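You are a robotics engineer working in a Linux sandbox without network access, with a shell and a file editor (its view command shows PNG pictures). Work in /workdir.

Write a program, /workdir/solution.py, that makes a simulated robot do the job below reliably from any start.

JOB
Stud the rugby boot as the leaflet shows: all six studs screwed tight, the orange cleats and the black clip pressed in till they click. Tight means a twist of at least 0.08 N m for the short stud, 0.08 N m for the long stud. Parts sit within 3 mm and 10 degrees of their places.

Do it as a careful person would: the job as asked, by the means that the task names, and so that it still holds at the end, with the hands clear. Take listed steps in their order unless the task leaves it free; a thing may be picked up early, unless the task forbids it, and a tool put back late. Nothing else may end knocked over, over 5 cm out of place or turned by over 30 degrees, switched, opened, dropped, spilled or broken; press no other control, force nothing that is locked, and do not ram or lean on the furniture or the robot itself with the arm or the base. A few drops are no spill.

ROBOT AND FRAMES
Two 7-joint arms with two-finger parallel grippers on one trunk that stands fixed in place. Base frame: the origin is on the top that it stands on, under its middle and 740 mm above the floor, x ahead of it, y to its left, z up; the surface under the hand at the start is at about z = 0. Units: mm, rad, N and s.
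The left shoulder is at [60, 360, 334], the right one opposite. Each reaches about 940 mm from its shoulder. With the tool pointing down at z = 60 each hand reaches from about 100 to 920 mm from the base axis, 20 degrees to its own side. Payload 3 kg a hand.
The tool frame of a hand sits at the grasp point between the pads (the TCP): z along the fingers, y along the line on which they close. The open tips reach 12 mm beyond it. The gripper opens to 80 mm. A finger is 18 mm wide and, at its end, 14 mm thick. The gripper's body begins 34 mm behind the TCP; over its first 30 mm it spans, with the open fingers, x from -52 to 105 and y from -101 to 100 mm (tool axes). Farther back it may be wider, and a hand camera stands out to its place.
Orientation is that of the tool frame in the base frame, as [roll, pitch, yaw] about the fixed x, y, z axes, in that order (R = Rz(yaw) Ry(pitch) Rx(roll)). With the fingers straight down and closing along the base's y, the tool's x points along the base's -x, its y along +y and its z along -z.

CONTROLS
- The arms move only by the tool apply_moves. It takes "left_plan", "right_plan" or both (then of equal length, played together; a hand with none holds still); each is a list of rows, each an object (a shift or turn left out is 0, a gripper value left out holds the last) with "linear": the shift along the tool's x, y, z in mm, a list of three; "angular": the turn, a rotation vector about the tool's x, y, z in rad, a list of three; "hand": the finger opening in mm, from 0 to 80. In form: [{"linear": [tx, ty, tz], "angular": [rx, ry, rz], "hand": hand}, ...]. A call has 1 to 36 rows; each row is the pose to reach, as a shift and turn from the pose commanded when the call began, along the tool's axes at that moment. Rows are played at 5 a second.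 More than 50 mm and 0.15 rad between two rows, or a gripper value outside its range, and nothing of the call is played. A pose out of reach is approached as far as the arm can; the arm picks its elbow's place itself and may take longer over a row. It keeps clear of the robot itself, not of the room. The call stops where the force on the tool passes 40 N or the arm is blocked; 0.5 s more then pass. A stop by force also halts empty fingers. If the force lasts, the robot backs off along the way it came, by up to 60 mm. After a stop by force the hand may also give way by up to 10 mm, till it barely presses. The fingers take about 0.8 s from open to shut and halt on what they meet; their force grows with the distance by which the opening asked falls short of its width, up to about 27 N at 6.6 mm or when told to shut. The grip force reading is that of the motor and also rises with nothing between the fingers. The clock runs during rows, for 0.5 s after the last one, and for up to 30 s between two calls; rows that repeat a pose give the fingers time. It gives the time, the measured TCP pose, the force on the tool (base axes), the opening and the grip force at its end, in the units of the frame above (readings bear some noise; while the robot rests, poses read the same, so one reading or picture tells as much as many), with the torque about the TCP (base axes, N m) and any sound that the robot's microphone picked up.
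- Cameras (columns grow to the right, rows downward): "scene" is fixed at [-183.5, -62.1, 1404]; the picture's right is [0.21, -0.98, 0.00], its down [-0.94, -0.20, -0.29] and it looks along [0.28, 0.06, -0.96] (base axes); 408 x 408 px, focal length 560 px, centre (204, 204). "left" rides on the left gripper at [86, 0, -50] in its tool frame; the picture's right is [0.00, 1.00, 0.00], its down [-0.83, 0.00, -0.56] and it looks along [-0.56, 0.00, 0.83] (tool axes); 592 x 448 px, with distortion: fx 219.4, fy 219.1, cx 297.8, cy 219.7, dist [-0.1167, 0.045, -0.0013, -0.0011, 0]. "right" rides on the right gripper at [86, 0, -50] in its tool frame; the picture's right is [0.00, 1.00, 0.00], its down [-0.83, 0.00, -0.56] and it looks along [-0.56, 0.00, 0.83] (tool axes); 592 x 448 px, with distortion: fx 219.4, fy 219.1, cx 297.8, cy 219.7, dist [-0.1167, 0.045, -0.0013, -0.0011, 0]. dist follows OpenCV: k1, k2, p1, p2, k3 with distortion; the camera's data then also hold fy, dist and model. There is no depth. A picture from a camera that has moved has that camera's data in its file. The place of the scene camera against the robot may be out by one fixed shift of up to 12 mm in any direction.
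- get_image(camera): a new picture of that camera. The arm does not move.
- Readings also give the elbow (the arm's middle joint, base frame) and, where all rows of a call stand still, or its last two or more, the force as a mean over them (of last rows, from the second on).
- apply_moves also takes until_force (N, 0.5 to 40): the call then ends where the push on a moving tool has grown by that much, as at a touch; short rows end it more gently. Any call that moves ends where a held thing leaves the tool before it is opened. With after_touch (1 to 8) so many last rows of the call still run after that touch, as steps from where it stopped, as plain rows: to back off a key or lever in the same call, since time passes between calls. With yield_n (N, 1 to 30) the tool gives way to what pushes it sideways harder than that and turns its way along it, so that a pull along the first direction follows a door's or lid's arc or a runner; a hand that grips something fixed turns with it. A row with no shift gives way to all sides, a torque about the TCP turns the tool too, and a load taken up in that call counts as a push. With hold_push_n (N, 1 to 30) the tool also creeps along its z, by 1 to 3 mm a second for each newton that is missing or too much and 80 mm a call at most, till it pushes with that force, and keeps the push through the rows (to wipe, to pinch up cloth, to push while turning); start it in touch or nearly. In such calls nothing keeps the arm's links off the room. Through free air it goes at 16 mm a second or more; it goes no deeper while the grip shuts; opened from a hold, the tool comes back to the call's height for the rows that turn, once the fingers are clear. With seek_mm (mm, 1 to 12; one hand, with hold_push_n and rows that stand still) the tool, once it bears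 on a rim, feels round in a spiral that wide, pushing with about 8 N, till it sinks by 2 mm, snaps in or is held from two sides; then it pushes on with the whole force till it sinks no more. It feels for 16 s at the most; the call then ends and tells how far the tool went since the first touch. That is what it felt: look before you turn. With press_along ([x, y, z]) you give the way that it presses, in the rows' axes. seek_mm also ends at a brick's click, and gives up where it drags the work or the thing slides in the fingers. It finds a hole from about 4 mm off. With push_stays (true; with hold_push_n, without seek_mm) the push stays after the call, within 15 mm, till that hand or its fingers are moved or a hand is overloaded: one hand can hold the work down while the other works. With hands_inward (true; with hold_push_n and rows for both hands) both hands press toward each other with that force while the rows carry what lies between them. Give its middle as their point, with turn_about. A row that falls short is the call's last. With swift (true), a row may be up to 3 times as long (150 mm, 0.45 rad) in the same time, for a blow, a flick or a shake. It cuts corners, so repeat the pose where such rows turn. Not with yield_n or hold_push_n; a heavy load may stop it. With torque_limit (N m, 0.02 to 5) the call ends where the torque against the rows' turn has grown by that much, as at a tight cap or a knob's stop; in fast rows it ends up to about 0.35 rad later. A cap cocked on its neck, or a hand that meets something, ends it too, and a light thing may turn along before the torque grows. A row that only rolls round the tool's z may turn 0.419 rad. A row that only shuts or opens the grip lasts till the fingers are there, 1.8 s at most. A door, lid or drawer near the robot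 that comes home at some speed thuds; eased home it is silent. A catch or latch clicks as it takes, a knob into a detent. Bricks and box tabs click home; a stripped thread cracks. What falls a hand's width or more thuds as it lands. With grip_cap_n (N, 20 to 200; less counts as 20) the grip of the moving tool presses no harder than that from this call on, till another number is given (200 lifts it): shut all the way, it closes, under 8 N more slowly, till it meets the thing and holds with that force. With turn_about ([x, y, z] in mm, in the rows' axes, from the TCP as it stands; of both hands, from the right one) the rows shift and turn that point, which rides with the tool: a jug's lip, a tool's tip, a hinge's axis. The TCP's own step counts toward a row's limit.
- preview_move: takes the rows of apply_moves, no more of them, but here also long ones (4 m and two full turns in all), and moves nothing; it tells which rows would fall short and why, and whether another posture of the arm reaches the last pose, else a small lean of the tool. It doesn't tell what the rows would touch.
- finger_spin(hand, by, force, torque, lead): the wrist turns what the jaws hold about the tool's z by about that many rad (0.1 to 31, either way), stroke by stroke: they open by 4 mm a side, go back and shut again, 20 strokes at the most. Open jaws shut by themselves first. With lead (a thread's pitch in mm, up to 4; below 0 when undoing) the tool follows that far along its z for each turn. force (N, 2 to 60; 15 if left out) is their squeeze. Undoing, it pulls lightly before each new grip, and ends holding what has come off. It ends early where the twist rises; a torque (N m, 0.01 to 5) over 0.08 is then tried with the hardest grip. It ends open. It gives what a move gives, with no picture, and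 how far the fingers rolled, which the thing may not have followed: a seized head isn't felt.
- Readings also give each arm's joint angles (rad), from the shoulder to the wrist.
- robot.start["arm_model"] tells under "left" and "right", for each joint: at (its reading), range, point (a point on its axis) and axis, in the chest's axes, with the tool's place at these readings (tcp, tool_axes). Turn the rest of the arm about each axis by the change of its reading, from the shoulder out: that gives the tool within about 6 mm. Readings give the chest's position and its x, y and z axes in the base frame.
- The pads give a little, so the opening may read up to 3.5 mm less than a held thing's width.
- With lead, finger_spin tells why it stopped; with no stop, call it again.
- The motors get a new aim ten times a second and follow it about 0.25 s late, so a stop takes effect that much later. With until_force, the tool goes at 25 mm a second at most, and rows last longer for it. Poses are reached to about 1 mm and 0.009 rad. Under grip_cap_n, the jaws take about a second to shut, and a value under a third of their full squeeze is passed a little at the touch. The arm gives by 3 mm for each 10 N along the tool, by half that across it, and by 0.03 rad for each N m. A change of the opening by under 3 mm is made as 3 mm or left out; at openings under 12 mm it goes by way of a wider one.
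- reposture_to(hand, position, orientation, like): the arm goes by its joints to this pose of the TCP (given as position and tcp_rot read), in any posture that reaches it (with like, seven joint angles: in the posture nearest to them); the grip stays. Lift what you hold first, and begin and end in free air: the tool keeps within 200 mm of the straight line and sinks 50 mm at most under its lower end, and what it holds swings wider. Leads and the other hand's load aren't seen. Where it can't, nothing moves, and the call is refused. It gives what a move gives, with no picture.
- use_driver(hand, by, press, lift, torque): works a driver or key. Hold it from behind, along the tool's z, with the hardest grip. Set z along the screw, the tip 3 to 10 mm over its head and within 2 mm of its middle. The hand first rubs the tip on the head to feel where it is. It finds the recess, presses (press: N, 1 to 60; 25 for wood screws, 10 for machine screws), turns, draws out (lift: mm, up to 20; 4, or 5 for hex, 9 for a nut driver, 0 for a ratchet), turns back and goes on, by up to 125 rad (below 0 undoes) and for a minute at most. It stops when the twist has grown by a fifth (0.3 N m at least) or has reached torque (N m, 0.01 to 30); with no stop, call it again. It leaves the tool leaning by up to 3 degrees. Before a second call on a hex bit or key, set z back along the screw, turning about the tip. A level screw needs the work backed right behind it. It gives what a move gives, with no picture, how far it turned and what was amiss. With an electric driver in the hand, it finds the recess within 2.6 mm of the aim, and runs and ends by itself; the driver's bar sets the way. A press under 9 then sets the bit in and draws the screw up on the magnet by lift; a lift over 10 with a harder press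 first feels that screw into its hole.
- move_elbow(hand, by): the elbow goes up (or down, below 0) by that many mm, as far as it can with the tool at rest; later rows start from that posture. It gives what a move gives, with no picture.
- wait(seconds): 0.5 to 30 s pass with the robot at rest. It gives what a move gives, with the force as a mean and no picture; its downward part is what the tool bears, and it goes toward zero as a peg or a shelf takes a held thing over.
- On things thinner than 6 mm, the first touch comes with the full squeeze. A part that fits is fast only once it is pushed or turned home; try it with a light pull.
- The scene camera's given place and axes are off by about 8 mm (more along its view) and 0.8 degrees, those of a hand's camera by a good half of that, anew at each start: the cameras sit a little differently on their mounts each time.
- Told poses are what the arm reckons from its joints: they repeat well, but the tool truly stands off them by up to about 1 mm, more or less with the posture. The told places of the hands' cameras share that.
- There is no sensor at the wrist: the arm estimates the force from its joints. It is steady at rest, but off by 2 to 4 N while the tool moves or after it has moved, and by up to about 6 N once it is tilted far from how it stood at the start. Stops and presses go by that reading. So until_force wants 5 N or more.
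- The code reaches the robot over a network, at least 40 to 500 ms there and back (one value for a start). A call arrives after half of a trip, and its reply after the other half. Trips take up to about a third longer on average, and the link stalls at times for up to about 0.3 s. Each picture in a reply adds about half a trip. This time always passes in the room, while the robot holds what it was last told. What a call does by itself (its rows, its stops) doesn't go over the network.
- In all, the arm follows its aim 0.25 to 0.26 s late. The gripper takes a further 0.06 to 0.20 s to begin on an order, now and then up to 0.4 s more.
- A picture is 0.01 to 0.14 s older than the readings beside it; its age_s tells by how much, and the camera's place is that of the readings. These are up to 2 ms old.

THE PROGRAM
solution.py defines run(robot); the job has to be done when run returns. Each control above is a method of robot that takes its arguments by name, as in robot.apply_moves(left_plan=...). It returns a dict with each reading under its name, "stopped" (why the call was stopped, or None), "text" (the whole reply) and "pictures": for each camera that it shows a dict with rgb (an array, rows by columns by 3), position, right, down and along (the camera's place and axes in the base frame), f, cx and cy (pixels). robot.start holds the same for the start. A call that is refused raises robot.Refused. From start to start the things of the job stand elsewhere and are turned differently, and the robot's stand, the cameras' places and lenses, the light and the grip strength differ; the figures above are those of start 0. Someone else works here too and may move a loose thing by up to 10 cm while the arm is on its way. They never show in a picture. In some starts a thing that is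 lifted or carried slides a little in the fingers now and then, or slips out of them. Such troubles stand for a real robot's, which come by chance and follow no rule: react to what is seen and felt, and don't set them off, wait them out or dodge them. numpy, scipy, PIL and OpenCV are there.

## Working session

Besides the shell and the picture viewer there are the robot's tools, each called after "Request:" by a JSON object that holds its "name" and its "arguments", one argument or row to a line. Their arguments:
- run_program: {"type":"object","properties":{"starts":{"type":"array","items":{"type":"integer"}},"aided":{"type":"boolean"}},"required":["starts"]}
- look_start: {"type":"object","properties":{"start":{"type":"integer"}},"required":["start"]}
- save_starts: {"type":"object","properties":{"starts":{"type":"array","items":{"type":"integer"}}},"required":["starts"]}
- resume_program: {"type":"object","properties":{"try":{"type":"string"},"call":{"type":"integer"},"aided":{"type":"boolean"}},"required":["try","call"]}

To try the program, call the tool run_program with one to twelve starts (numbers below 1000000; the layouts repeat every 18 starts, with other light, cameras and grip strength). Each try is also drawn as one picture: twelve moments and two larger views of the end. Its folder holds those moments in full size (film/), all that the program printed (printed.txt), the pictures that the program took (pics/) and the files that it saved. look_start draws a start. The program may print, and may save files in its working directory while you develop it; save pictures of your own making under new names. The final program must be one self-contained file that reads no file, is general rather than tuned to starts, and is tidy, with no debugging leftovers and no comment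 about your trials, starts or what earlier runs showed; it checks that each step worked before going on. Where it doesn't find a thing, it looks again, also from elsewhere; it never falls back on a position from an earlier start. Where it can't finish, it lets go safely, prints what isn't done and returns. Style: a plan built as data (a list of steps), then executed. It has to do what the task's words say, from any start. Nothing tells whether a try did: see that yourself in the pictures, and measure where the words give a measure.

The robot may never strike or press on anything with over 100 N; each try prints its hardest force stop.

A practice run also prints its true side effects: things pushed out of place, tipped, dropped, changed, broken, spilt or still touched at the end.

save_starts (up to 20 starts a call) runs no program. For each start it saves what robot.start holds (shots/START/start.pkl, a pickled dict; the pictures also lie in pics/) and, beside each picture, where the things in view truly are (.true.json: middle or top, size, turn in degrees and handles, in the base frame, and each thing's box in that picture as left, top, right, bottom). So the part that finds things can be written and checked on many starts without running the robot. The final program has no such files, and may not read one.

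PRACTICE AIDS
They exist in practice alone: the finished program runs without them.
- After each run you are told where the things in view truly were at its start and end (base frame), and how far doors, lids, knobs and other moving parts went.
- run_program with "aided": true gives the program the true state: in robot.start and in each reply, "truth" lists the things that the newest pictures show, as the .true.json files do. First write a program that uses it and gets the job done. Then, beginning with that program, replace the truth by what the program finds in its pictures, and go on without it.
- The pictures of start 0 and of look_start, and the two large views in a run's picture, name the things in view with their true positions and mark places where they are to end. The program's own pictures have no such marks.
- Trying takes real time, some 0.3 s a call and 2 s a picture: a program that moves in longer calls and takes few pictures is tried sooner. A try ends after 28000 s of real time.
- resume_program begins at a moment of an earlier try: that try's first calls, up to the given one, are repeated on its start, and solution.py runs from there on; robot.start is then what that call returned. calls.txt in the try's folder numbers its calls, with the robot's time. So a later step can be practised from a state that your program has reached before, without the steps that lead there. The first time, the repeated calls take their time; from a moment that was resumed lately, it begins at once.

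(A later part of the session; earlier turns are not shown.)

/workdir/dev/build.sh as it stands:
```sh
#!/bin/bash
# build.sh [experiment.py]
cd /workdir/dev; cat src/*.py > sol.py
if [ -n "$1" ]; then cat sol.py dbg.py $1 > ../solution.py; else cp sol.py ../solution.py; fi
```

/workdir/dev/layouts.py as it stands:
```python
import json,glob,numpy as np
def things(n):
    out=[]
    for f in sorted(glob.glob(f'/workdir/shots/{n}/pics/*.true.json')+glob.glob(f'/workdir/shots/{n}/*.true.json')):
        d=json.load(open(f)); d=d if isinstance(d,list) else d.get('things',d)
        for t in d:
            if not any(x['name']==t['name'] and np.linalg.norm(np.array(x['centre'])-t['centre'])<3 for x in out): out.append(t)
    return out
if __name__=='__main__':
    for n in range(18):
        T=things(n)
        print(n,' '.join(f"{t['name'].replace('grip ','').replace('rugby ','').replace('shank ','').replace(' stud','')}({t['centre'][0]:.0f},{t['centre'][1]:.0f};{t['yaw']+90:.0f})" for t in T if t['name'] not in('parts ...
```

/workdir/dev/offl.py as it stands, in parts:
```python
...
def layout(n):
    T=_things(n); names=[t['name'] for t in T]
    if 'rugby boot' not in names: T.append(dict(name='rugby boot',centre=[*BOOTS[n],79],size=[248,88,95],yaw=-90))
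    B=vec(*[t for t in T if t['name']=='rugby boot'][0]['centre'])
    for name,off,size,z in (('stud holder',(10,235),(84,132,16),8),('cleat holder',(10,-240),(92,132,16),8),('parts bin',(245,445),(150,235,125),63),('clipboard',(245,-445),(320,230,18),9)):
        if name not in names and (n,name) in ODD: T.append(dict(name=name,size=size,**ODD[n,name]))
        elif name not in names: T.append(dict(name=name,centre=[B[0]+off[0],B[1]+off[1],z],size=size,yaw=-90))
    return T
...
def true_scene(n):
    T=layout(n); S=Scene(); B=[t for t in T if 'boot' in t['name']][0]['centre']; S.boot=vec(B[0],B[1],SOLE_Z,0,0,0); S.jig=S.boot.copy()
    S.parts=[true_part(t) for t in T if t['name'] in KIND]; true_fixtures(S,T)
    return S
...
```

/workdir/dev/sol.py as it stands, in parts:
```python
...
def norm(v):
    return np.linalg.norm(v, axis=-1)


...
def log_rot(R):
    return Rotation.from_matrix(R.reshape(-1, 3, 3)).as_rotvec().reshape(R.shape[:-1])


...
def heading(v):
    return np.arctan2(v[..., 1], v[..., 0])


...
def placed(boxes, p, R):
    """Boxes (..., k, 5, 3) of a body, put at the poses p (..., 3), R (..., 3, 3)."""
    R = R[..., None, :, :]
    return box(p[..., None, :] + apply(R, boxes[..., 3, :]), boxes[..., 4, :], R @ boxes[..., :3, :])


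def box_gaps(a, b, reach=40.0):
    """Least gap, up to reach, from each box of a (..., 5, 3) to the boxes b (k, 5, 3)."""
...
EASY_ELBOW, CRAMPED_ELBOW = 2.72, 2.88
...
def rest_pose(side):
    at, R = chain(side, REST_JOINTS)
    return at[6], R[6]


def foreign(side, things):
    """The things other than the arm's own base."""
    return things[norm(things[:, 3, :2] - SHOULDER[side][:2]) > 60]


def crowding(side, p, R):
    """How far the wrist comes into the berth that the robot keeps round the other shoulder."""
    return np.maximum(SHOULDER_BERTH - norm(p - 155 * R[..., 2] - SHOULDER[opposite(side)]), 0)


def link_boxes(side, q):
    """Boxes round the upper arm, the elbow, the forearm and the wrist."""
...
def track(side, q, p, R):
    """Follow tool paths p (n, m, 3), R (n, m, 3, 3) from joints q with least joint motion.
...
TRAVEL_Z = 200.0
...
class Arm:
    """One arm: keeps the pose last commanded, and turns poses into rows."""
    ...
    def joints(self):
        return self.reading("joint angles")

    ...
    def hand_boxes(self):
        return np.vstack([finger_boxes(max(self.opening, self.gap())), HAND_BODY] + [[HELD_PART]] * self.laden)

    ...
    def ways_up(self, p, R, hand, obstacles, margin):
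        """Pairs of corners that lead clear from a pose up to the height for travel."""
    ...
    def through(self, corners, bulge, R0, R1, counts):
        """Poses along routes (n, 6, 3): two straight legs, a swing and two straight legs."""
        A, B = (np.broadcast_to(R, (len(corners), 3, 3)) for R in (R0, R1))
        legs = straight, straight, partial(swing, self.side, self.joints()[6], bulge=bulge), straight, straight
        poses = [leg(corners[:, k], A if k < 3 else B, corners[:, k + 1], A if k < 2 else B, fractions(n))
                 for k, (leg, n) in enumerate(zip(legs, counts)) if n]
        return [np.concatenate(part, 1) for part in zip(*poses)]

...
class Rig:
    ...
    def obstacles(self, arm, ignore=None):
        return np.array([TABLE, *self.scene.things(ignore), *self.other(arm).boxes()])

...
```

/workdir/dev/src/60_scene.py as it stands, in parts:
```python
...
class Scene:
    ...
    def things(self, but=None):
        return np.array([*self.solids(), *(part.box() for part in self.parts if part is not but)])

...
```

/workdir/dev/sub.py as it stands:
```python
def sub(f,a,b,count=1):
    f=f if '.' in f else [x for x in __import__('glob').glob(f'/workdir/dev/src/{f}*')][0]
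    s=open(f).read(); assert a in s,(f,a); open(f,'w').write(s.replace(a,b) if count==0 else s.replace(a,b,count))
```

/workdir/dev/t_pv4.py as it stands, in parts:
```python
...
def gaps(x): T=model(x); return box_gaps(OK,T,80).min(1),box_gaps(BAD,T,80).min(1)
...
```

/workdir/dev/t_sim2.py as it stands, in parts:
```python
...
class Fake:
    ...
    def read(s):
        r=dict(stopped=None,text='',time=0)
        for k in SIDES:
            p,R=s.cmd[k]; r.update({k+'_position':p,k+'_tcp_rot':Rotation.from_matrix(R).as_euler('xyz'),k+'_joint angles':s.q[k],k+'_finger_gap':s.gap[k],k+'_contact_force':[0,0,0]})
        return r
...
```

```bash
cd /workdir/dev; cat src/85_fit.py src/90_job.py; cat t_54b.py; cat t_sim2.py
```

```text
# ---------------------------------------------------------------- fitting a part

FOOT_TO_TCP = SEAT_TO_TCP + 5
SEARCH = np.array([(0, 0), (1.7, 0), (-1.7, 0), (0.8, 1.4), (-0.8, -1.4), (0.8, -1.4), (-0.8, 1.4),
                   (3.4, 0), (-3.4, 0), (5, 0), (-5, 0), (0, 0)]) @ np.eye(2, 3)
START_TURN, TEST_LIFTS, THREAD_PLAY = 1.2, (5.5, 10.0), 2.3
THREAD_PITCH, FREE_TURN, LEAST_TURN = 0.8, 26.0, 32.0
STROKE, HEX_FACE = np.pi, np.pi / 3
TIGHTENING_TORQUE, BINDING_TORQUE = 0.12, 0.3
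PRESS_FORCE = 32.0
FOREFOOT, FOREFOOT_HALF_WIDTH = vec(1, -50, 0), 44.0
SEATED = -14.0, 8.0
FINGER_THICKNESS = 14.0


def fitting_axes(scene, arm):
    return tool(MIRROR[arm.side] * np.pi / 2 + scene.boot[5] / 100)


def measure_boot(rig, arm, place):
    """Measure the boot anew from above a place; tells whether the place's own mouth is open."""
    scene = rig.scene
    rig.use(arm.side)
    places = [other for other in PLACES if other is place or other not in scene.fitted]
    for height, aside in ((70, 45), (90, 75), (120, 60)):
        R = fitting_axes(scene, arm)
        arm.travel(scene.mouth(place) + height * UP - aside * R[:, 0], R)
        pose, sightings = sight_boot(rig.look(arm), scene.boot, places)
        is_open = any(seen is place for _, seen, _ in sightings)
        if is_open or len(sightings) > 1:
            scene.boot = pose
        if is_open or place in scene.fitted:
            break
    return is_open


def reseat(rig, arm):
    """Push a boot that has rolled aside on its jig back with the back of a finger; tells whether there was need."""
    scene = rig.scene
    home, across = scene.on_jig(FOREFOOT), boot_axes(scene.jig)[1][:, 0]
    aside = (scene.on_boot(FOREFOOT) - home) @ across
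    if SEATED[0] < aside < SEATED[1]:
        return False
    out = across * np.sign(aside)
    arm = rig.use(arm.side if arm.side in fitters(home + 90 * out) else opposite(arm.side))
    end = home + out * (FOREFOOT_HALF_WIDTH + arm.gap() / 2 + FINGER_THICKNESS) - 3 * UP
    start = end + out * (abs(aside) + 8)
    arm.travel(start + 60 * UP, fitting_axes(scene, arm))
    if not arm.line(start, until_force=10)["stopped"]:
        arm.line(end, step=1.5, rest=2)
        scene.boot = scene.boot - np.r_[across * aside, 0, 0, 0]
    arm.line(start, step=10)
    arm.line(start + 60 * UP)
    return True


def look_at_place(rig, arm, place):
    """See that the boot sits on its jig, and where; tells whether a place is open."""
    is_open = measure_boot(rig, arm, place)
    return measure_boot(rig, arm, place) if reseat(rig, arm) else is_open


def bear_down(arm, mouth, depth):
    """Lower the hand by small steps till its part bears on the boot, or would be that deep in a mouth."""
    free = arm.push()
    for z in mouth[2] + FOOT_TO_TCP - np.arange(1.8, depth, 1.3):
        arm.line(np.r_[arm.p[:2], z], step=1.5, rest=2)
        if arm.push() - free + 3 * (arm.measured()[0][2] - z) > 5:
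            break


def sole_rise(before, after, mouth):
    """By how much the sole round a mouth lies higher in one view than in another; None if it is quite unlike."""
    points = grid(mouth, np.eye(3), 24, 24, 0.5)
    shown = np.all([view.shows(points) & ~hidden(view.p, points, box(mouth + 20 * UP, (11, 11, 22))[None])
                    for view in (before, after)], 0)

    def pattern(view, rise):
        tone = tones(view.sample(points + rise * UP))
        return np.tanh(10 * (blurred(tone, 0.5, 0.5) - blurred(tone, 3, 0.5)))[shown].ravel()

    match, rise = max((np.corrcoef(pattern(before, 0), pattern(after, rise))[0, 1], rise) for rise in np.arange(-3, 12, 0.5))
    return rise if match > 0.45 else None


def catch_thread(rig, arm, place):
    """Set a stud on its socket and turn it a little; tells whether the boot then follows a light pull."""
    start, R, mouth = arm.p, arm.R, rig.scene.mouth(place)
    bear_down(arm, mouth, 6)
    arm.line(arm.p, R @ turn(2, START_TURN))
    view, bearing = rig.look(arm), np.r_[arm.p[:2], arm.measured()[0][2]]
    for lift in TEST_LIFTS:
        before, height = view, arm.measured()[0][2]
        arm.line(bearing + lift * UP, step=2)
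        view = rig.look(arm)
        rise = sole_rise(before, view, mouth)
        if lift == TEST_LIFTS[-1] if rise is None else arm.measured()[0][2] - height - rise < THREAD_PLAY:
            arm.line(bearing, step=2)
            return True
    arm.line(start + 4 * UP, R, step=4)
    return False


def snap_in(rig, arm, place, touches):
    """Lower a cleat or the clip, and press it home if it sinks deeper than on the rim; tells whether it snapped in."""
    start, free, mouth = arm.p, arm.push(), rig.scene.mouth(place)
    bear_down(arm, mouth, 9)
    touches.append(arm.measured()[0][2] - mouth[2])
    if touches[-1] < max(touches) - 2.5:
        while not snapped(rig.last) and arm.push() - free < PRESS_FORCE and arm.p[2] > mouth[2] and not rig.last["stopped"]:
            arm.line(arm.p - 1.3 * UP, rest=1)
    if snapped(rig.last):
        return True
    arm.line(start + 2 * UP, step=4)
    return False


def snapped(reply):
    return "snap" in reply["text"] or "click" in reply["text"]


def insert(rig, place, engage):
    """Fetch a part and engage it in its place, trying round the aim that worked last; gives the arm."""
    scene, arm = rig.scene, fetch(rig, place)
    habit = arm.side, SHAPES[place.kind].ready
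    for offset in rig.aims.get(habit, 0 * UP) + SEARCH:
        if not look_at_place(rig, arm, place):
            raise Trouble(f"the place for the {place.kind} does not show")
        R = fitting_axes(scene, arm)
        arm.settle(scene.mouth(place) + (FOOT_TO_TCP + 4) * UP + R @ offset, R, within=0.4)
        check_held(arm, SHAPES[place.kind].grip_width)
        if engage(rig, arm, place):
            rig.aims[habit] = offset
            scene.fitted.append(place)
            return arm
    arm.line(arm.p + 50 * UP)
    raise Trouble(f"the {place.kind} does not enter its place")


def leave(rig, arm, place):
    """Open the fingers, lift the hand off a fitted part, and see that the part has stayed."""
    arm.line(arm.measured()[0])
    arm.grip(SHAPES[place.kind].grip_width + 11)
    arm.laden = False
    arm.line(arm.p + 50 * UP, step=15)
    if look_at_place(rig, arm, place):
        rig.scene.fitted.remove(place)
        raise Trouble(f"the {place.kind} has not stayed in its place")


def press_in(rig, place):
    if place not in rig.scene.fitted:
        leave(rig, insert(rig, place, partial(snap_in, touches=[FOOT_TO_TCP + 1])), place)


def wind_back(arm, place):
    """Open the fingers, and turn back by whole faces of the stud till the wrist has room for a stroke."""
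    arm.grip(SHAPES[place.kind].grip_width + 10)
    back = MIRROR[arm.side] * (REST_JOINTS[6] - arm.joints()[6]) - STROKE / 2
    arm.roll(HEX_FACE * round(back / HEX_FACE))


def run_down(rig, arm, place):
    """Turn a stud down the free part of its thread, with the hand kept on the socket's axis; ends if it binds."""
    start, first, binds = arm.p, rig.turned[place], 0
    wind_back(arm, place)
    while rig.turned[place] < FREE_TURN and binds < 2:
        arm.line(start - UP * THREAD_PITCH * (rig.turned[place] - first + STROKE) / (2 * np.pi))
        arm.grip(0)
        if arm.gap() < 1.5:
            break
        before = arm.R
        arm.roll(STROKE, torque_limit=BINDING_TORQUE)
        rolled = wrap(heading((before.T @ arm.R)[:, 0]), STROKE / 2)
        rig.turned[place] += rolled
        binds = binds + 1 if rolled < 1 else 0
        wind_back(arm, place)


def tighten(rig, arm, place):
    """Turn a stud home; tells whether its twist rose to the tightening torque at the thread's end."""
    for _ in range(5):
        reply = arm.call("finger_spin", hand=arm.side, by=20, force=20, torque=TIGHTENING_TORQUE, lead=THREAD_PITCH)
        arm.opening = arm.gap()
        rig.turned[place] += reply["fingers rolled"]
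        if "rose to the torque" in reply["text"] and rig.turned[place] > LEAST_TURN:
            return True
        if "nothing" in reply["text"]:
            break
    return False


def return_to_stud(rig, place):
    """Bring open fingers round a stud that is started in its socket; gives that arm, or None if the stud is gone."""
    scene, sides = rig.scene, fitters(rig.scene.mouth(place))
    arm = rig.use(min(sides, key=sides.get))
    arm.grip(SHAPES[place.kind].grip_width + 14)
    if look_at_place(rig, arm, place):
        scene.fitted.remove(place)
        return None
    arm.travel(scene.mouth(place) + 50 * UP, fitting_axes(scene, arm))
    arm.settle(scene.mouth(place) + (SEAT_TO_TCP + 2.5) * UP, until_force=10)
    return arm


def screw_in(rig, place):
    arm = return_to_stud(rig, place) if place in rig.scene.fitted else None
    if not arm:
        arm, rig.turned[place] = insert(rig, place, catch_thread), 0.0
    run_down(rig, arm, place)
    tight = tighten(rig, arm, place)
    leave(rig, arm, place)
    if not tight:
        raise Trouble(f"the {place.kind} is not tight after {rig.turned[place]:.0f} rad")


# ---------------------------------------------------------------- the job

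TRIES = 10


@dataclass(frozen=True)
class Step:
    name: str
    action: object
    arguments: tuple = ()


def clear_hands(rig):
    let_go(rig)
    for arm in rig.arms.values():
        arm.retire()


def make_plan():
    """The steps, in the leaflet's order."""
    plan = [Step("find the boot", find_boot), Step("map the table", survey)]
    for k, place in enumerate(PLACES):
        number = sum(other.kind == place.kind for other in PLACES[:k + 1])
        verb, action = ("screw in", screw_in) if "stud" in place.kind else ("press in", press_in)
        plan.append(Step(f"{verb} {place.kind} {number}", action, (place,)))
    return [*plan, Step("take the hands clear", clear_hands)]


def carry_out(rig, step):
    """Do a step, starting it again with empty hands after any trouble; tells whether it worked."""
    for attempt in range(TRIES):
        try:
            if attempt:
                let_go(rig)
            step.action(rig, *step.arguments)
            return True
        except Trouble as trouble:
            print(f"{step.name}: {trouble}")
    return False


def run(robot):
    rig, plan = Rig(robot), make_plan()
    while plan and carry_out(rig, plan[0]):
        plan.pop(0)
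    if plan:
        carry_out(rig, plan[-1])
        print("Not done:", "; ".join(step.name for step in plan[:-1] or plan))
    else:
        print("The boot is studded.")
__name__='x'
exec(open('/workdir/dev/t_sim2.py').read())
S=true_scene(0); rig=Rig(Fake()); rig.scene=S; S.fitted=list(PLACES[:3])
part=[p for p in S.parts if norm(p.xy-(185,-90))<5][0]; things=S.things(part)
def why(arm,p,R,ignore):
    self=arm; obstacles=rig.obstacles(arm,ignore); p0,R0,q0=self.p,self.R,self.joints(); hand=self.hand_boxes()
    margin = min(8.0, box_gaps(placed(hand, np.array([p0, p]), np.array([R0, R])), obstacles).min() - 0.5)
    outs, ins = (self.ways_up(a, A, hand, obstacles, margin) for a, A in ((p0, R0), (p, R)))
    corners = np.array([[p0, *a, *b[::-1], p] for a in outs for b in ins] * 2); bulge = np.repeat((1.0, 0.2), len(corners) // 2)
    ps, Rs = self.through(corners, bulge[:, None, None], R0, R, (3, 4, 16, 4, 3)); q, room = track(self.side, q0, ps, Rs)
    easy=(q[..., 3].max(1) < np.maximum(q[:, -1, 3], max(q0[3], CRAMPED_ELBOW)) + 0.04)
    h=box_gaps(placed(hand, ps, Rs), obstacles).min((1,2))>=margin; l=box_gaps(link_boxes(self.side, q), foreign(self.side, obstacles)).min((1,2)); c=crowding(self.side,ps,Rs).max(1)
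    ok=(room>0)&easy&h&(l>0)
    return f'margin {margin:.0f} n {len(corners)} room {(room>0).sum()} easy {((room>0)&easy).sum()} hand {((room>0)&h).sum()} links {((room>0)&(l>0)).sum()} best {l[room>0].max(initial=-99):.0f} all {ok.sum()} crowd {c[ok].min(initial=99):.0f} q4 {q[room>0][...,3].max(1).min(initial=9):.2f}'
if len(sys.argv)<2:
 for room in (4,-6):
    slimmed = box(things[:, 3], things[:, 4] + min(room, 0) * vec(1, 1, 0), things[:, :3]); seen=[]; n=0
    for side,g in ranked(loose_grips(part),slimmed,EITHER,max(room,1)):
        n+=1
        if any(s==side and norm(log_rot(g.R.T@r.R))<0.12 and norm(g.p-r.p)<40 for s,r in seen): continue
        seen.append((side,g)); arm=rig.arms[side]; arm.grip(g.opening)
        print(room,n,side,g.p.round(),'pi %.2f hd %4.0f op %.0f cost %.1f'%(np.arcsin(g.R[2,0]),np.degrees(heading(g.R[:,0])),g.opening,g.cost),why(arm,g.hover(),g.R,part))
        if len(seen)>13: break
exec(open('/workdir/dev/offl.py').read())
from multiprocessing import Pool
class Fake:
    class Refused(Exception): pass
    def __init__(s):
        s.q={k:REST_JOINTS.copy() for k in SIDES}; s.gap={k:80.0 for k in SIDES}; s.cmd={k:rest_pose(k) for k in SIDES}; s.start=s.read(); s.log=[]; s.q4=0
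    def read(s):
        r=dict(stopped=None,text='',time=0)
        for k in SIDES:
            p,R=s.cmd[k]; r.update({k+'_position':p,k+'_tcp_rot':Rotation.from_matrix(R).as_euler('xyz'),k+'_joint angles':s.q[k],k+'_finger_gap':s.gap[k],k+'_contact_force':[0,0,0]})
        return r
    def path(s,k):
        side='left' if 'left_plan' in k else 'right'; rows=k[side+'_plan']; p0,R0=s.cmd[side]
        p=np.array([p0+R0@r['linear'] for r in rows]); R=np.array([R0@exp_rot(r['angular']) for r in rows]); q,room=track(side,s.q[side],p[None],R[None])
        return side,rows,p,R,q[0],room[0]
    def preview_move(s,**k):
        side,rows,p,R,q,room=s.path(k); bad=room<0 or crowding(side,p,R).max()>25
        if bad: s.log.append('x' if room<0 else 'X')
        return dict(text='fall short' if bad else 'ok')
    def apply_moves(s,**k):
        side,rows,p,R,q,room=s.path(k); P=np.array([s.cmd[side][0],*p]); A=np.array([s.cmd[side][1],*R])
        assert norm(np.diff(P,axis=0)).max()<50 and (norm(log_rot(inv(A[:-1])@A[1:]))<0.15).all()
        s.cmd[side]=p[-1],R[-1]; s.q[side]=q[-1]; s.q4=max(s.q4,q[:,3].max())
        if room<0: s.log.append('!')
        for r in rows:
            if 'hand' in r: s.gap[side]=max(r['hand'],12)
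        return s.read()
    def reposture_to(s,hand,position,orientation,like):
        if norm(s.cmd[hand][0]-rest_pose(hand)[0])>250: s.log.append('J')
        s.q[hand]=vec(*like); s.cmd[hand]=vec(*position),Rotation.from_euler('xyz',orientation).as_matrix(); return s.read()
def inspect(rig,part,h):
    poses=view_poses(part.middle(),rig.scene.tall_things(),rig.arms[min(h,key=h.get)].R,[])
    arm,_=rig.go(ranked(poses,rig.scene.things(),h,10),opening=True)
    if not arm: part.failures+=1; raise Trouble('no view')
    part.seen_by=arm.side
def confirm(rig,arm,part): return part
def check_held(*a): pass
_pick=pick
def pick(rig,arm,part,grip,final):
    rig.robot.log.append('%s%.0f%s'%(arm.side[0],grip.cost,'F' if final else 'a' if grip.opening>grip.width+20 else '')); return _pick(rig,arm,part,grip,final)
_bo=Arm.back_out
def back_out(s): r=_bo(s); s.rig.robot.log.append('B' if r else 'b'); return r
Arm.back_out=back_out
_rt=Arm.routes
def routes(s,*a):
    n=0
    for r in _rt(s,*a): n+=1; yield r
    if not n: s.rig.robot.log.append('0')
Arm.routes=routes
def make_room(rig): rig.scene.leaflet=pushed(rig.n).leaflet; rig.scene.leaflet_slid=True; rig.robot.log.append('PUSH')
def one(job):
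    n,seed=job; rng=np.random.default_rng(seed*100+n); S=true_scene(n); rig=Rig(Fake()); rig.scene=S; rig.n=n; t0=time.time()
    rng.shuffle(S.parts)
    if seed:
        S.boot=S.boot+vec(rng.uniform(-9,3),rng.uniform(-4,8),0,0,0,rng.uniform(-12,0))
        for part in rng.choice(S.parts,min(3,len(S.parts)),replace=False):
            for _ in range(50):
                q=replace(part,xy=part.xy+rng.uniform(-70,70,2),yaw=rng.uniform(-np.pi,np.pi),floor=0.0)
                if box_gaps(q.box(),S.things(part))>8 and q.xy[0]>100: part.xy,part.yaw,part.floor=q.xy,q.yaw,0.0; break
    out=''
    for place in PLACES:
        if not any(p.kind==place.kind for p in S.parts): continue
        rig.robot.log=[]; bad=''; rig.robot.q4=0
        for k in range(2):
            try:
                if k: let_go(rig)
                arm=fetch(rig,place); R=fitting_axes(S,arm); rig.use(arm.side); arm.travel(S.mouth(place)+70*UP-45*R[:,0],R); arm.laden=False; arm.grip(25); break
            except Trouble as t: bad+=f' TROUBLE({t})'
        S.fitted.append(place); s=' '.join(rig.robot.log)
        for c in 'xX0J': s=s.replace(c+' '+c,c+c).replace(c+' '+c,c+c)
        out+=f" {place.kind[:3]}[{s}]"+'*'*int(rig.robot.q4>2.95)+bad
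    return f'L{n}/{seed} {time.time()-t0:.0f}s'+out
if __name__=='__main__':
  with Pool(2) as P:
    for s in P.imap(one,eval(sys.argv[1])): print(s[:600],flush=True)
```

```bash
cd /workdir/dev; cat offl.py | head -50; export OMP_NUM_THREADS=1; time python3 t_54b.py
```

```text
# offline world from saved truth
import sys; sys.path.insert(0,'/workdir/dev')
exec(open('/workdir/dev/sol.py').read()); exec(open('/workdir/dev/dbg.py').read())
from layouts import things as _things
BOOTS={1:(306,-100),4:(356,-50),13:(356,50)}
ODD={(12,'cleat holder'):dict(centre=[295,-150,8],yaw=-110),(17,'stud holder'):dict(centre=[345,215,8],yaw=-105)}
def layout(n):
    T=_things(n); names=[t['name'] for t in T]
    if 'rugby boot' not in names: T.append(dict(name='rugby boot',centre=[*BOOTS[n],79],size=[248,88,95],yaw=-90))
    B=vec(*[t for t in T if t['name']=='rugby boot'][0]['centre'])
    for name,off,size,z in (('stud holder',(10,235),(84,132,16),8),('cleat holder',(10,-240),(92,132,16),8),('parts bin',(245,445),(150,235,125),63),('clipboard',(245,-445),(320,230,18),9)):
        if name not in names and (n,name) in ODD: T.append(dict(name=name,size=size,**ODD[n,name]))
        elif name not in names: T.append(dict(name=name,centre=[B[0]+off[0],B[1]+off[1],z],size=size,yaw=-90))
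    return T
import glob
class FakeArm:
    def __init__(s,d,side): s.side=side; s.d=d; s.camera_fix=np.zeros(6)
    def measured(s): r=s.d['read']; return vec(*r[s.side+'_position']),Rotation.from_euler('xyz',r[s.side+'_tcp_rot']).as_matrix()
    def hand_boxes(s): return np.vstack([finger_boxes(s.d['read'][s.side+'_finger_gap']),HAND_BODY])
def load(f):
    d=pickle.load(open(f,'rb')); v=View(d['pic'],FakeArm(d,'left' if f.endswith('left.pkl') else 'right')); v.d=d; v.f=f
    if d.get('fix') is not None: v.correct(d['fix'])
    return v
def loads(pat): return [load(f) for f in sorted(glob.glob('/workdir/runs/'+pat))]
def save(ims,cols,name='/workdir/v.png'):
    H=max(i.shape[0] for i in ims);W=max(i.shape[1] for i in ims)
    o=np.zeros(((len(ims)+cols-1)//cols*H,cols*W,3),np.uint8)
    for k,i in enumerate(ims):
        if i.ndim==2: i=np.dstack([i]*3)
        o[k//cols*H:k//cols*H+i.shape[0],k%cols*W:k%cols*W+i.shape[1]]=np.clip(i,0,255)
    cv2.imwrite(name,o[...,::-1])
def true_scene(n):
    T=layout(n); S=Scene(); B=[t for t in T if 'boot' in t['name']][0]['centre']; S.boot=vec(B[0],B[1],SOLE_Z,0,0,0); S.jig=S.boot.copy()
    S.parts=[true_part(t) for t in T if t['name'] in KIND]; true_fixtures(S,T)
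    return S
def draw(v,boxes,s=3,col=(0,255,0),im=None):
    if im is None: im=np.ascontiguousarray(cv2.resize(v.rgb,None,fx=s,fy=s,interpolation=cv2.INTER_CUBIC).clip(0,255).astype(np.uint8))
    for b in boxes:
        for ax in range(3):
            for s1 in(-1,1):
                for s2 in(-1,1):
                    c=np.zeros((9,3)); c[:,ax]=np.linspace(-1,1,9); c[:,(ax+1)%3]=s1; c[:,(ax+2)%3]=s2
                    uv=v.project(b[3]+(c*b[4])@b[:3].T)
                    cv2.polylines(im,[((uv+.5)*s).astype(np.int32)],False,col,1)
    return im
def crop(v,im,pt,s,h):
    c=((v.project(pt)+.5)*s).astype(int); im=np.pad(im,((h,h),(h,h),(0,0))); return im[max(c[1],0):c[1]+2*h,max(c[0],0):c[0]+2*h]

def pushed(n):
    S=true_scene(n); lf=[t for t in layout(n) if t['name']=='leaflet'][0]; rel=lf['centre'][0]-S.boot[0]; lf['centre'][0]+=min(296-rel,42); lf['yaw']=-90; S.leaflet=true_leaflet(lf); return S
4 1 left [ 171. -104.   18.] pi -0.46 hd  156 op 63 cost 13.5 margin 6 n 36 room 33 easy 28 hand 30 links 0 best -47 all 0 crowd 99 q4 2.64
4 4 right [180. -90.  18.] pi -0.50 hd  170 op 33 cost 11.0 margin 8 n 58 room 40 easy 1 hand 39 links 1 best 2 all 0 crowd 99 q4 2.94
4 6 right [ 176. -107.   18.] pi -0.50 hd  163 op 64 cost 11.6 margin 8 n 70 room 47 easy 2 hand 46 links 0 best -1 all 0 crowd 99 q4 2.92
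4 10 right [181. -72.  18.] pi -0.50 hd  178 op 64 cost 12.5 margin 8 n 56 room 38 easy 1 hand 37 links 1 best 7 all 0 crowd 99 q4 2.95
4 17 right [ 171. -104.   18.] pi -0.46 hd  156 op 63 cost 13.5 margin 6 n 48 room 37 easy 1 hand 36 links 1 best 12 all 0 crowd 99 q4 2.92
-6 1 left [ 175. -106.   17.] pi -0.42 hd  156 op 63 cost 10.5 margin 8 n 38 room 35 easy 30 hand 32 links 0 best -43 all 0 crowd 99 q4 2.62
-6 2 left [ 173. -106.   17.] pi -0.28 hd  163 op 64 cost 11.5 margin 8 n 70 room 67 easy 61 hand 61 links 2 best 21 all 2 crowd 39 q4 2.55
-6 6 left [171. -78.  18.] pi 0.77 hd   36 op 67 cost 10.6 margin 1 n 44 room 41 easy 41 hand 37 links 0 best -2 all 0 crowd 99 q4 2.55
-6 8 left [177. -90.  17.] pi -0.28 hd  178 op 33 cost 9.5 margin 8 n 74 room 74 easy 70 hand 71 links 0 best -0 all 0 crowd 99 q4 2.55
-6 12 left [ 174. -107.   17.] pi -0.28 hd  170 op 64 cost 11.6 margin 8 n 74 room 73 easy 69 hand 71 links 5 best 8 all 5 crowd 0 q4 2.55
-6 14 left [182. -93.  18.] pi 0.84 hd   43 op 35 cost 12.0 margin -2 n 30 room 29 easy 29 hand 27 links 0 best -0 all 0 crowd 99 q4 2.55
-6 16 right [171. -78.  18.] pi 0.77 hd   36 op 67 cost 10.6 margin 1 n 68 room 0 easy 0 hand 0 links 0 best -99 all 0 crowd 99 q4 9.00
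-6 38 left [ 172. -105.   17.] pi -0.28 hd  156 op 63 cost 17.6 margin 4 n 68 room 67 easy 60 hand 62 links 5 best 37 all 4 crowd 0 q4 2.55
-6 40 right [180. -90.  18.] pi -0.46 hd  170 op 33 cost 7.4 margin 8 n 74 room 51 easy 1 hand 50 links 1 best 1 all 0 crowd 99 q4 2.93
-6 44 right [177. -88.  17.] pi -0.42 hd  163 op 33 cost 8.8 margin 6 n 48 room 37 easy 3 hand 36 links 1 best 18 all 0 crowd 99 q4 2.92
-6 46 left [181. -92.  18.] pi 0.84 hd   28 op 36 cost 15.5 margin 8 n 24 room 24 easy 24 hand 20 links 0 best -5 all 0 crowd 99 q4 2.55
-6 63 right [ 175. -106.   18.] pi -0.46 hd  156 op 63 cost 9.9 margin 8 n 46 room 35 easy 0 hand 34 links 0 best -8 all 0 crowd 99 q4 2.93
-6 67 right [181. -72.  18.] pi -0.46 hd  178 op 64 cost 9.7 margin 8 n 70 room 47 easy 0 hand 46 links 0 best -14 all 0 crowd 99 q4 2.93
-6 70 right [181. -92.  18.] pi 0.84 hd   28 op 36 cost 15.5 margin 8 n 30 room 0 easy 0 hand 0 links 0 best -99 all 0 crowd 99 q4 9.00
real	0m12.984s
user	0m12.146s
sys	0m0.832s
```

```bash
cd /workdir/dev; export OMP_NUM_THREADS=1; cat sub.py; python3 - <<'E'
from sub import sub
sub('30',"for z in (TRAVEL_Z, TRAVEL_Z + 110):","for z in (TRAVEL_Z - 70, TRAVEL_Z, TRAVEL_Z + 110):")
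E
./build.sh; time python3 t_54b.py
```

```text
def sub(f,a,b,count=1):
    f=f if '.' in f else [x for x in __import__('glob').glob(f'/workdir/dev/src/{f}*')][0]
    s=open(f).read(); assert a in s,(f,a); open(f,'w').write(s.replace(a,b) if count==0 else s.replace(a,b,count))
4 1 left [ 171. -104.   18.] pi -0.46 hd  156 op 63 cost 13.5 margin 6 n 44 room 41 easy 34 hand 32 links 2 best 8 all 0 crowd 99 q4 2.58
4 4 right [180. -90.  18.] pi -0.50 hd  170 op 33 cost 11.0 margin 8 n 76 room 46 easy 1 hand 41 links 1 best 2 all 0 crowd 99 q4 2.94
4 6 right [ 176. -107.   18.] pi -0.50 hd  163 op 64 cost 11.6 margin 8 n 84 room 51 easy 2 hand 48 links 0 best -1 all 0 crowd 99 q4 2.92
4 10 right [181. -72.  18.] pi -0.50 hd  178 op 64 cost 12.5 margin 8 n 70 room 43 easy 1 hand 40 links 1 best 7 all 0 crowd 99 q4 2.95
4 17 right [ 171. -104.   18.] pi -0.46 hd  156 op 63 cost 13.5 margin 6 n 58 room 41 easy 1 hand 36 links 1 best 12 all 0 crowd 99 q4 2.92
-6 1 left [ 175. -106.   17.] pi -0.42 hd  156 op 63 cost 10.5 margin 8 n 46 room 43 easy 34 hand 36 links 0 best -39 all 0 crowd 99 q4 2.62
-6 2 left [ 173. -106.   17.] pi -0.28 hd  163 op 64 cost 11.5 margin 8 n 92 room 89 easy 76 hand 71 links 10 best 21 all 3 crowd 0 q4 2.55
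-6 6 left [171. -78.  18.] pi 0.77 hd   36 op 67 cost 10.6 margin 1 n 56 room 53 easy 53 hand 45 links 0 best -2 all 0 crowd 99 q4 2.55
-6 8 left [177. -90.  17.] pi -0.28 hd  178 op 33 cost 9.5 margin 8 n 96 room 95 easy 86 hand 81 links 0 best -0 all 0 crowd 99 q4 2.55
-6 12 left [ 174. -107.   17.] pi -0.28 hd  170 op 64 cost 11.6 margin 8 n 98 room 97 easy 87 hand 82 links 11 best 8 all 5 crowd 0 q4 2.55
-6 14 left [182. -93.  18.] pi 0.84 hd   43 op 35 cost 12.0 margin -2 n 38 room 37 easy 37 hand 33 links 0 best -0 all 0 crowd 99 q4 2.55
-6 16 right [171. -78.  18.] pi 0.77 hd   36 op 67 cost 10.6 margin 1 n 80 room 0 easy 0 hand 0 links 0 best -99 all 0 crowd 99 q4 9.00
-6 38 left [ 172. -105.   17.] pi -0.28 hd  156 op 63 cost 17.6 margin 4 n 92 room 91 easy 76 hand 72 links 12 best 37 all 5 crowd 0 q4 2.55
-6 40 right [180. -90.  18.] pi -0.46 hd  170 op 33 cost 7.4 margin 8 n 92 room 57 easy 1 hand 52 links 1 best 1 all 0 crowd 99 q4 2.93
-6 44 right [177. -88.  17.] pi -0.42 hd  163 op 33 cost 8.8 margin 6 n 60 room 43 easy 3 hand 38 links 1 best 18 all 0 crowd 99 q4 2.92
-6 46 left [181. -92.  18.] pi 0.84 hd   28 op 36 cost 15.5 margin 8 n 30 room 30 easy 30 hand 23 links 0 best -5 all 0 crowd 99 q4 2.55
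-6 63 right [ 175. -106.   18.] pi -0.46 hd  156 op 63 cost 9.9 margin 8 n 54 room 37 easy 0 hand 34 links 0 best -8 all 0 crowd 99 q4 2.93
-6 67 right [181. -72.  18.] pi -0.46 hd  178 op 64 cost 9.7 margin 8 n 88 room 53 easy 0 hand 50 links 0 best -14 all 0 crowd 99 q4 2.93
-6 70 right [181. -92.  18.] pi 0.84 hd   28 op 36 cost 15.5 margin 8 n 36 room 0 easy 0 hand 0 links 0 best -99 all 0 crowd 99 q4 9.00
real	0m14.885s
user	0m13.555s
sys	0m1.327s
```

```bash
cd /workdir/dev; python3 - <<'E'
exec(open('offl.py').read())
for t in layout(0): print(t['name'],t['centre'],t['size'],t.get('yaw'))
S=true_scene(0)
for b in S.things(): print(b[3].round(),b[4].round())
E
ls ../runs | grep -E "start(0|18|36|54|72)$"; cat src/60_scene.py
```

```text
long stud [292.0, 281.0, 8.0] [18.0, 16.0, 27.0] -76.0
long stud [199.0, 110.0, 8.0] [18.0, 16.0, 27.0] -16.0
short stud [185.0, -90.0, 8.0] [18.0, 16.0, 22.0] -137.0
short stud [157.0, 136.0, 8.0] [18.0, 16.0, 22.0] 166.0
short stud [387.0, 39.0, 8.0] [18.0, 16.0, 22.0] -41.0
short stud [378.0, 0.0, 8.0] [18.0, 16.0, 22.0] -38.0
grip cleat [120.0, 50.0, 6.0] [24.0, 12.0, 20.0] 172.0
grip cleat [352.0, -148.0, 6.0] [24.0, 12.0, 20.0] 80.0
grip cleat [328.0, 102.0, 6.0] [24.0, 12.0, 20.0] -109.0
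grip cleat [343.0, -101.0, 6.0] [24.0, 12.0, 20.0] 94.0
shank clip [50.0, -191.0, 8.0] [54.0, 21.0, 15.0] 151.0
leaflet [521.0, -29.0, 133.0] [420.0, 193.0, 265.0] -91.0
rugby boot [256.0, -50.0, 79.0] [245.0, 87.0, 95.0] -90.0
parts bin [501.0, 395.0, 63.0] [150.0, 235.0, 125.0] -87.0
cleat holder [266.0, -290.0, 8.0] [92.0, 132.0, 16.0] -90.0
stud holder [np.float64(266.0), np.float64(185.0), 8] (84, 132, 16) -90
clipboard [np.float64(501.0), np.float64(-495.0), 9] (320, 230, 18) -90
[ 0.  0. 35.] [51. 22. 35.]
[ 0.  0. 35.] [51. 22. 35.]
[ 0.  0. 35.] [51. 22. 35.]
[ 0.  0. 35.] [51. 22. 35.]
[-17.   0.  89.] [83. 25. 19.]
[-50.   0. 400.] [ 20.  20. 310.]
[ 20. 360.  70.] [115.  98.  70.]
[  20. -360.   70.] [115.  98.  70.]
[ 60. 360. 270.] [ 62.  62. 130.]
[  60. -360.  270.] [ 62.  62. 130.]
[501. 395.  63.] [ 85. 128.  72.]
[530. -29. 111.] [ 40. 290. 150.]
[ 257. -100.  104.] [44. 50. 24.]
[ 255. -162.  104.] [31. 12. 22.]
[256.   5. 110.] [34. 55. 15.]
[256.  66.  92.] [25.  6. 28.]
[256. -20.  88.] [31. 80.  8.]
[256. -15.  70.] [27. 75. 10.]
[256.   1.  46.] [23. 61. 15.]
[254. -50.   6.] [ 46. 128.   6.]
[256.  14.  24.] [28. 50. 12.]
[ 256. -136.   49.] [40. 14. 37.]
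[688. -50. 500.] [  68. 1000.  500.]
[ 266. -290.    8.] [46. 66.  8.]
[266. 185.   8.] [42. 66.  8.]
[ 501. -495.    9.] [160. 115.   9.]
[292. 281.   8.] [13.  9.  9.]
[199. 110.   8.] [13.  9.  9.]
[185. -90.   8.] [11.  9.  9.]
[157. 136.   8.] [11.  9.  9.]
[387.  39.   8.] [11.  9.  9.]
[378.  -0.   8.] [11.  9.  9.]
[120.  50.   6.] [10. 12.  6.]
[ 352. -148.    6.] [10. 12.  6.]
[328. 102.   6.] [10. 12.  6.]
[ 343. -101.    6.] [10. 12.  6.]
[  50. -191.    8.] [11. 27.  8.]
002_start0
005_start0
020_start18
032_start36
033_start0
035_start54
036_start0


# ---------------------------------------------------------------- what is known of the table

TABLE = span((-200, 1000), (-1000, 1000), (-50, 0))
JIG = np.array([span((-47, 44), (-128, 128), (0, 12)), span((-28, 28), (14, 114), (12, 36)),
                span((-40, 40), (-100, -72), (12, 86))])
BOOT = np.array([span((-43, 45), (-100, 0), (-43, 4)), span((-32, 30), (-124, -100), (-40, 3)),
                 span((-34, 34), (0, 110), (-28, 2)), span((-25, 25), (110, 123), (-60, -3)),
                 span((-31, 31), (-50, 110), (-43, -28)), span((-27, 27), (-40, 110), (-62, -43)),
                 span((-23, 23), (-10, 112), (-92, -62))])
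WALL = span((365, 500), (-1000, 1000), (0, 1000))
LEAFLET_LEAN = np.radians(29)
LEAFLET = box(turn(1, LEAFLET_LEAN) @ vec(40, 0, 149), (40, 290, 150), turn(1, LEAFLET_LEAN))


@dataclass
class Scene:
    boot: np.ndarray = None
    jig: np.ndarray = None
    leaflet: tuple = None
    leaflet_slid: bool = False
    bins: list = field(default_factory=list)
    parts: list = field(default_factory=list)
    fitted: list = field(default_factory=list)
    flats: list = field(default_factory=list)

    def on_boot(self, at):
        origin, R = boot_axes(self.boot)
        return origin + R @ at

    def on_jig(self, at):
        """Where a point of the boot lies when the boot sits on its jig as it was found."""
        origin, R = boot_axes(self.jig)
        return origin + R @ at

    def mouth(self, place):
        return self.on_boot(place.at)

    def jig_boxes(self):
        return placed(JIG, self.jig[:3] * vec(1, 1, 0), turn(2, self.jig[5] / 100))

    def floor(self, xy):
        """The height of what a part lies on at this point."""
        under = [b for b in (self.jig_boxes()[0], *self.flats) if (np.abs((xy - b[3, :2]) @ b[:2, :2]) < b[4, :2] - 1).all()]
        return max(map(top, under), default=0.0)

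    def tall_things(self):
        """Boxes round all that a hand's body could meet, but for the table."""
        things = [TRUNK, np.reshape(self.bins, (-1, 5, 3))]
        if self.leaflet is not None:
            things.append(placed(LEAFLET[None], *self.leaflet))
        if self.boot is not None:
            heads = [box(place.at + UP * 11, (10, 13, 11)) for place in self.fitted]
            things.append(placed(np.array([*BOOT, *heads]), *boot_axes(self.boot)))
            things += [self.jig_boxes(), placed(WALL[None], self.jig[:3] * vec(1, 1, 0), np.eye(3))]
        return np.vstack(things)

    def solids(self):
        return np.array([*self.tall_things(), *self.flats])

    def things(self, but=None):
        return np.array([*self.solids(), *(part.box() for part in self.parts if part is not but)])

    def open_spots(self, but):
        """Points of the bare table round the boot."""
        x, y = combinations(np.arange(150, self.jig[0] + 120, 25), self.jig[1] + np.arange(-350, 351, 25))
        gaps = box_gaps(box(np.c_[x, y, 0 * x + 10], (20, 20, 10)), self.things(but))
        return np.c_[x, y][gaps > 12]
```

View /workdir/start0/pics/000_scene.png

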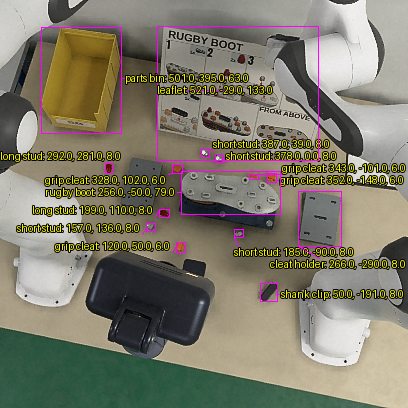

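```bash
cd /workdir/dev; export OMP_NUM_THREADS=1; python3 - <<'E'
from sub import sub
sub('70',"if len(failed) > 10:","if len(failed) > 15:")
E
./build.sh; time python3 t_sim2.py "[(0,0),(15,0),(8,0),(1,0),(0,1),(9,0),(7,0),(15,1)]"
```

```text
L0/0 93s lon[r2 r2F] lon[r6 r2F] sho[l10a r2F] sho[000000000000000 X 00 l12a 00 r6 PUSH l4 0 r3F]* sho[r3 r2F] sho[l4 r2F] cle[r9a XXXXXX b XXXX 0 XXXXXXXX JJJ l2F] cle[r7 r2F] cle[l7 J r2F]* cle[l4 r2F] cli[l9 l3F]
L15/0 83s lon[00 l11a r3 0 r2F] lon[r18a l2F] sho[r3 r2F] sho[XXXXXXX r7 r5 r2F XXXXXXXX b XXXXXXXXXXXXXXXX JJJJJJ] sho[r5 XXXXXXXX r3 r2F] sho[r14a r2F] cle[l3 0 B 0 B r2F]* cle[l2F] cle[l6 l2F] cle[l10a 00 l6 r2F] cli[PUSH l10 r3F]
L8/0 55s lon[l4 l2F] lon[r6 r2F] sho[r3 r2F] sho[r6 r3F] sho[r5 r2F XXXXXXXX B] sho[l6 l2F] cle[r5 r2F] cle[l15 l2F] cle[r13a r2F] cle[l4F] cli[r3 l2F]
L1/0 58s lon[r3 r2F] lon[l3 r2F] sho[r2 r2F] sho[r3 r2F] sho[r13a r2F] sho[r2 r2F] cle[PUSH l9 r2F] cle[l9 r2F] cle[l4 xxxxx r2F] cli[l4 l2F]
L0/1 108s lon[r9 l2F] lon[r2 r2F] sho[r4 r2F] sho[PUSH l8 r2F] sho[0000000000000 X 000 XXX l15a r2F] sho[l4 r2F] cle[r9a XXXXXXX b XXXX 0 XXXXXXXX JJJJ l2F] cle[r5 l2F] cle[r6 r2F] cle[l6 r2F] cli[000 l18 r2F]
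L9/0 85s lon[r5F] lon[r3 l2F] sho[PUSH r7 r3F] sho[r4 r2F] sho[r3 r3F] sho[l4 r2F] cle[r4 l2F] cle[l8 00 l2F] cle[l3 r2F] cle[l8 x r2F] cli[l4 l2F]
L7/0 118s lon[l6 00 x b 0000 JJ l2F] lon[r6 l2F] sho[l6 l2F] sho[PUSH l4F] sho[l5 l2F] sho[0 X 0 r8 l2F] cle[r24a 00 b XX 0 XXX JJJ l2F J] cle[l2F] cle[l2F] cle[r11 r2F] cli[l2F]
L15/1 98s lon[l11 l2F] lon[0 x 000 x 00 r23a r3 l2F]* sho[r13a xxxx l2F] sho[r3 r2F] sho[XXXXXXX r7 r5 r2F XXXXXXXX b XXXXXXXXXXXXXXXX JJJJJ] sho[r5 XXXXXXXX r3 r2F] cle[l5 l2F] cle[l4 l2F J] cle[l7 XXXXX b XX JJJJJ l2F J] cle[l2 r2F] cli[l19 l2F]
real	5m56.183s
user	10m58.716s
sys	0m30.597s
```

```bash
cd /workdir/dev; export OMP_NUM_THREADS=1; cat > t_sim3.py <<'E'
__name__='x'
exec(open('/workdir/dev/t_sim2.py').read())
def why(arm,p,R,ignore=None):
    self=arm; rig=arm.rig; obstacles=rig.obstacles(arm,ignore); p0,R0,q0=self.p,self.R,self.joints(); hand=self.hand_boxes()
    margin = min(8.0, box_gaps(placed(hand, np.array([p0, p]), np.array([R0, R])), obstacles).min() - 0.5)
    outs, ins = (self.ways_up(a, A, hand, obstacles, margin) for a, A in ((p0, R0), (p, R)))
    corners = np.array([[p0, *a, *b[::-1], p] for a in outs for b in ins] * 2); bulge = np.repeat((1.0, 0.2), len(corners) // 2)
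    ps, Rs = self.through(corners, bulge[:, None, None], R0, R, (3, 4, 16, 4, 3)); q, room = track(self.side, q0, ps, Rs)
    easy=(q[..., 3].max(1) < np.maximum(q[:, -1, 3], max(q0[3], CRAMPED_ELBOW)) + 0.04)
    h=box_gaps(placed(hand, ps, Rs), obstacles).min((1,2))>=margin; l=box_gaps(link_boxes(self.side, q), foreign(self.side, obstacles)).min((1,2)); c=crowding(self.side,ps,Rs).max(1)
    ok=(room>0)&easy&h&(l>0); u=c<10
    return f'{arm.side} at {p0.round()} pi {np.arcsin(R0[2,0]):.2f} hd {np.degrees(heading(R0[:,0])):.0f} q {q0.round(1)} crowd0 {crowding(self.side,p0,R0):.0f} margin {margin:.0f} n {len(corners)} uncrowded {u.sum()} of them: room {(u&(room>0)).sum()} easy {(u&(room>0)&easy).sum()} hand {(u&(room>0)&h).sum()} links {(u&(room>0)&(l>0)).sum()} best {l[u&(room>0)].max(initial=-99):.0f} all {ok.sum()} crowd {c[ok].min(initial=99):.0f}'
_bo2=Arm.back_out
def back_out(s):
    w=why(s,*rest_pose(s.side)); t=''
    if s.trail:
        p,R=s.trail[-1]; gaps = box_gaps(placed(s.hand_boxes(), p, R), s.rig.obstacles(s), 4).min(-1)
        t=f'off {norm(p[0]-s.p):.0f} {norm(log_rot(s.R.T@R[0])):.2f} gaps {gaps[0]:.1f} {gaps.min():.1f} crowd {crowding(s.side,p,R).max():.0f} from {p[-1].round()} n {len(s.trail)}'
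    r=_bo2(s); print('  back_out',r,w,'|',t,flush=True); return r
Arm.back_out=back_out
with Pool(2) as P:
    for s in P.imap(one,eval(sys.argv[1])): print(s[:600],flush=True)
E
time python3 t_sim3.py "[(0,0),(15,0),(7,0),(15,1)]"
```

```text
Traceback (most recent call last):
  File "/workdir/dev/t_sim3.py", line 22, in <module>
    for s in P.imap(one,eval(sys.argv[1])): print(s[:600],flush=True)
             ~~~~~~^^^^^^^^^^^^^^^^^^^^^^^
_pickle.PicklingError: Can't pickle <function one at 0x7fd1f2307e20>: import of module 'x' failed

real	0m0.800s
user	0m0.708s
sys	0m0.083s
```

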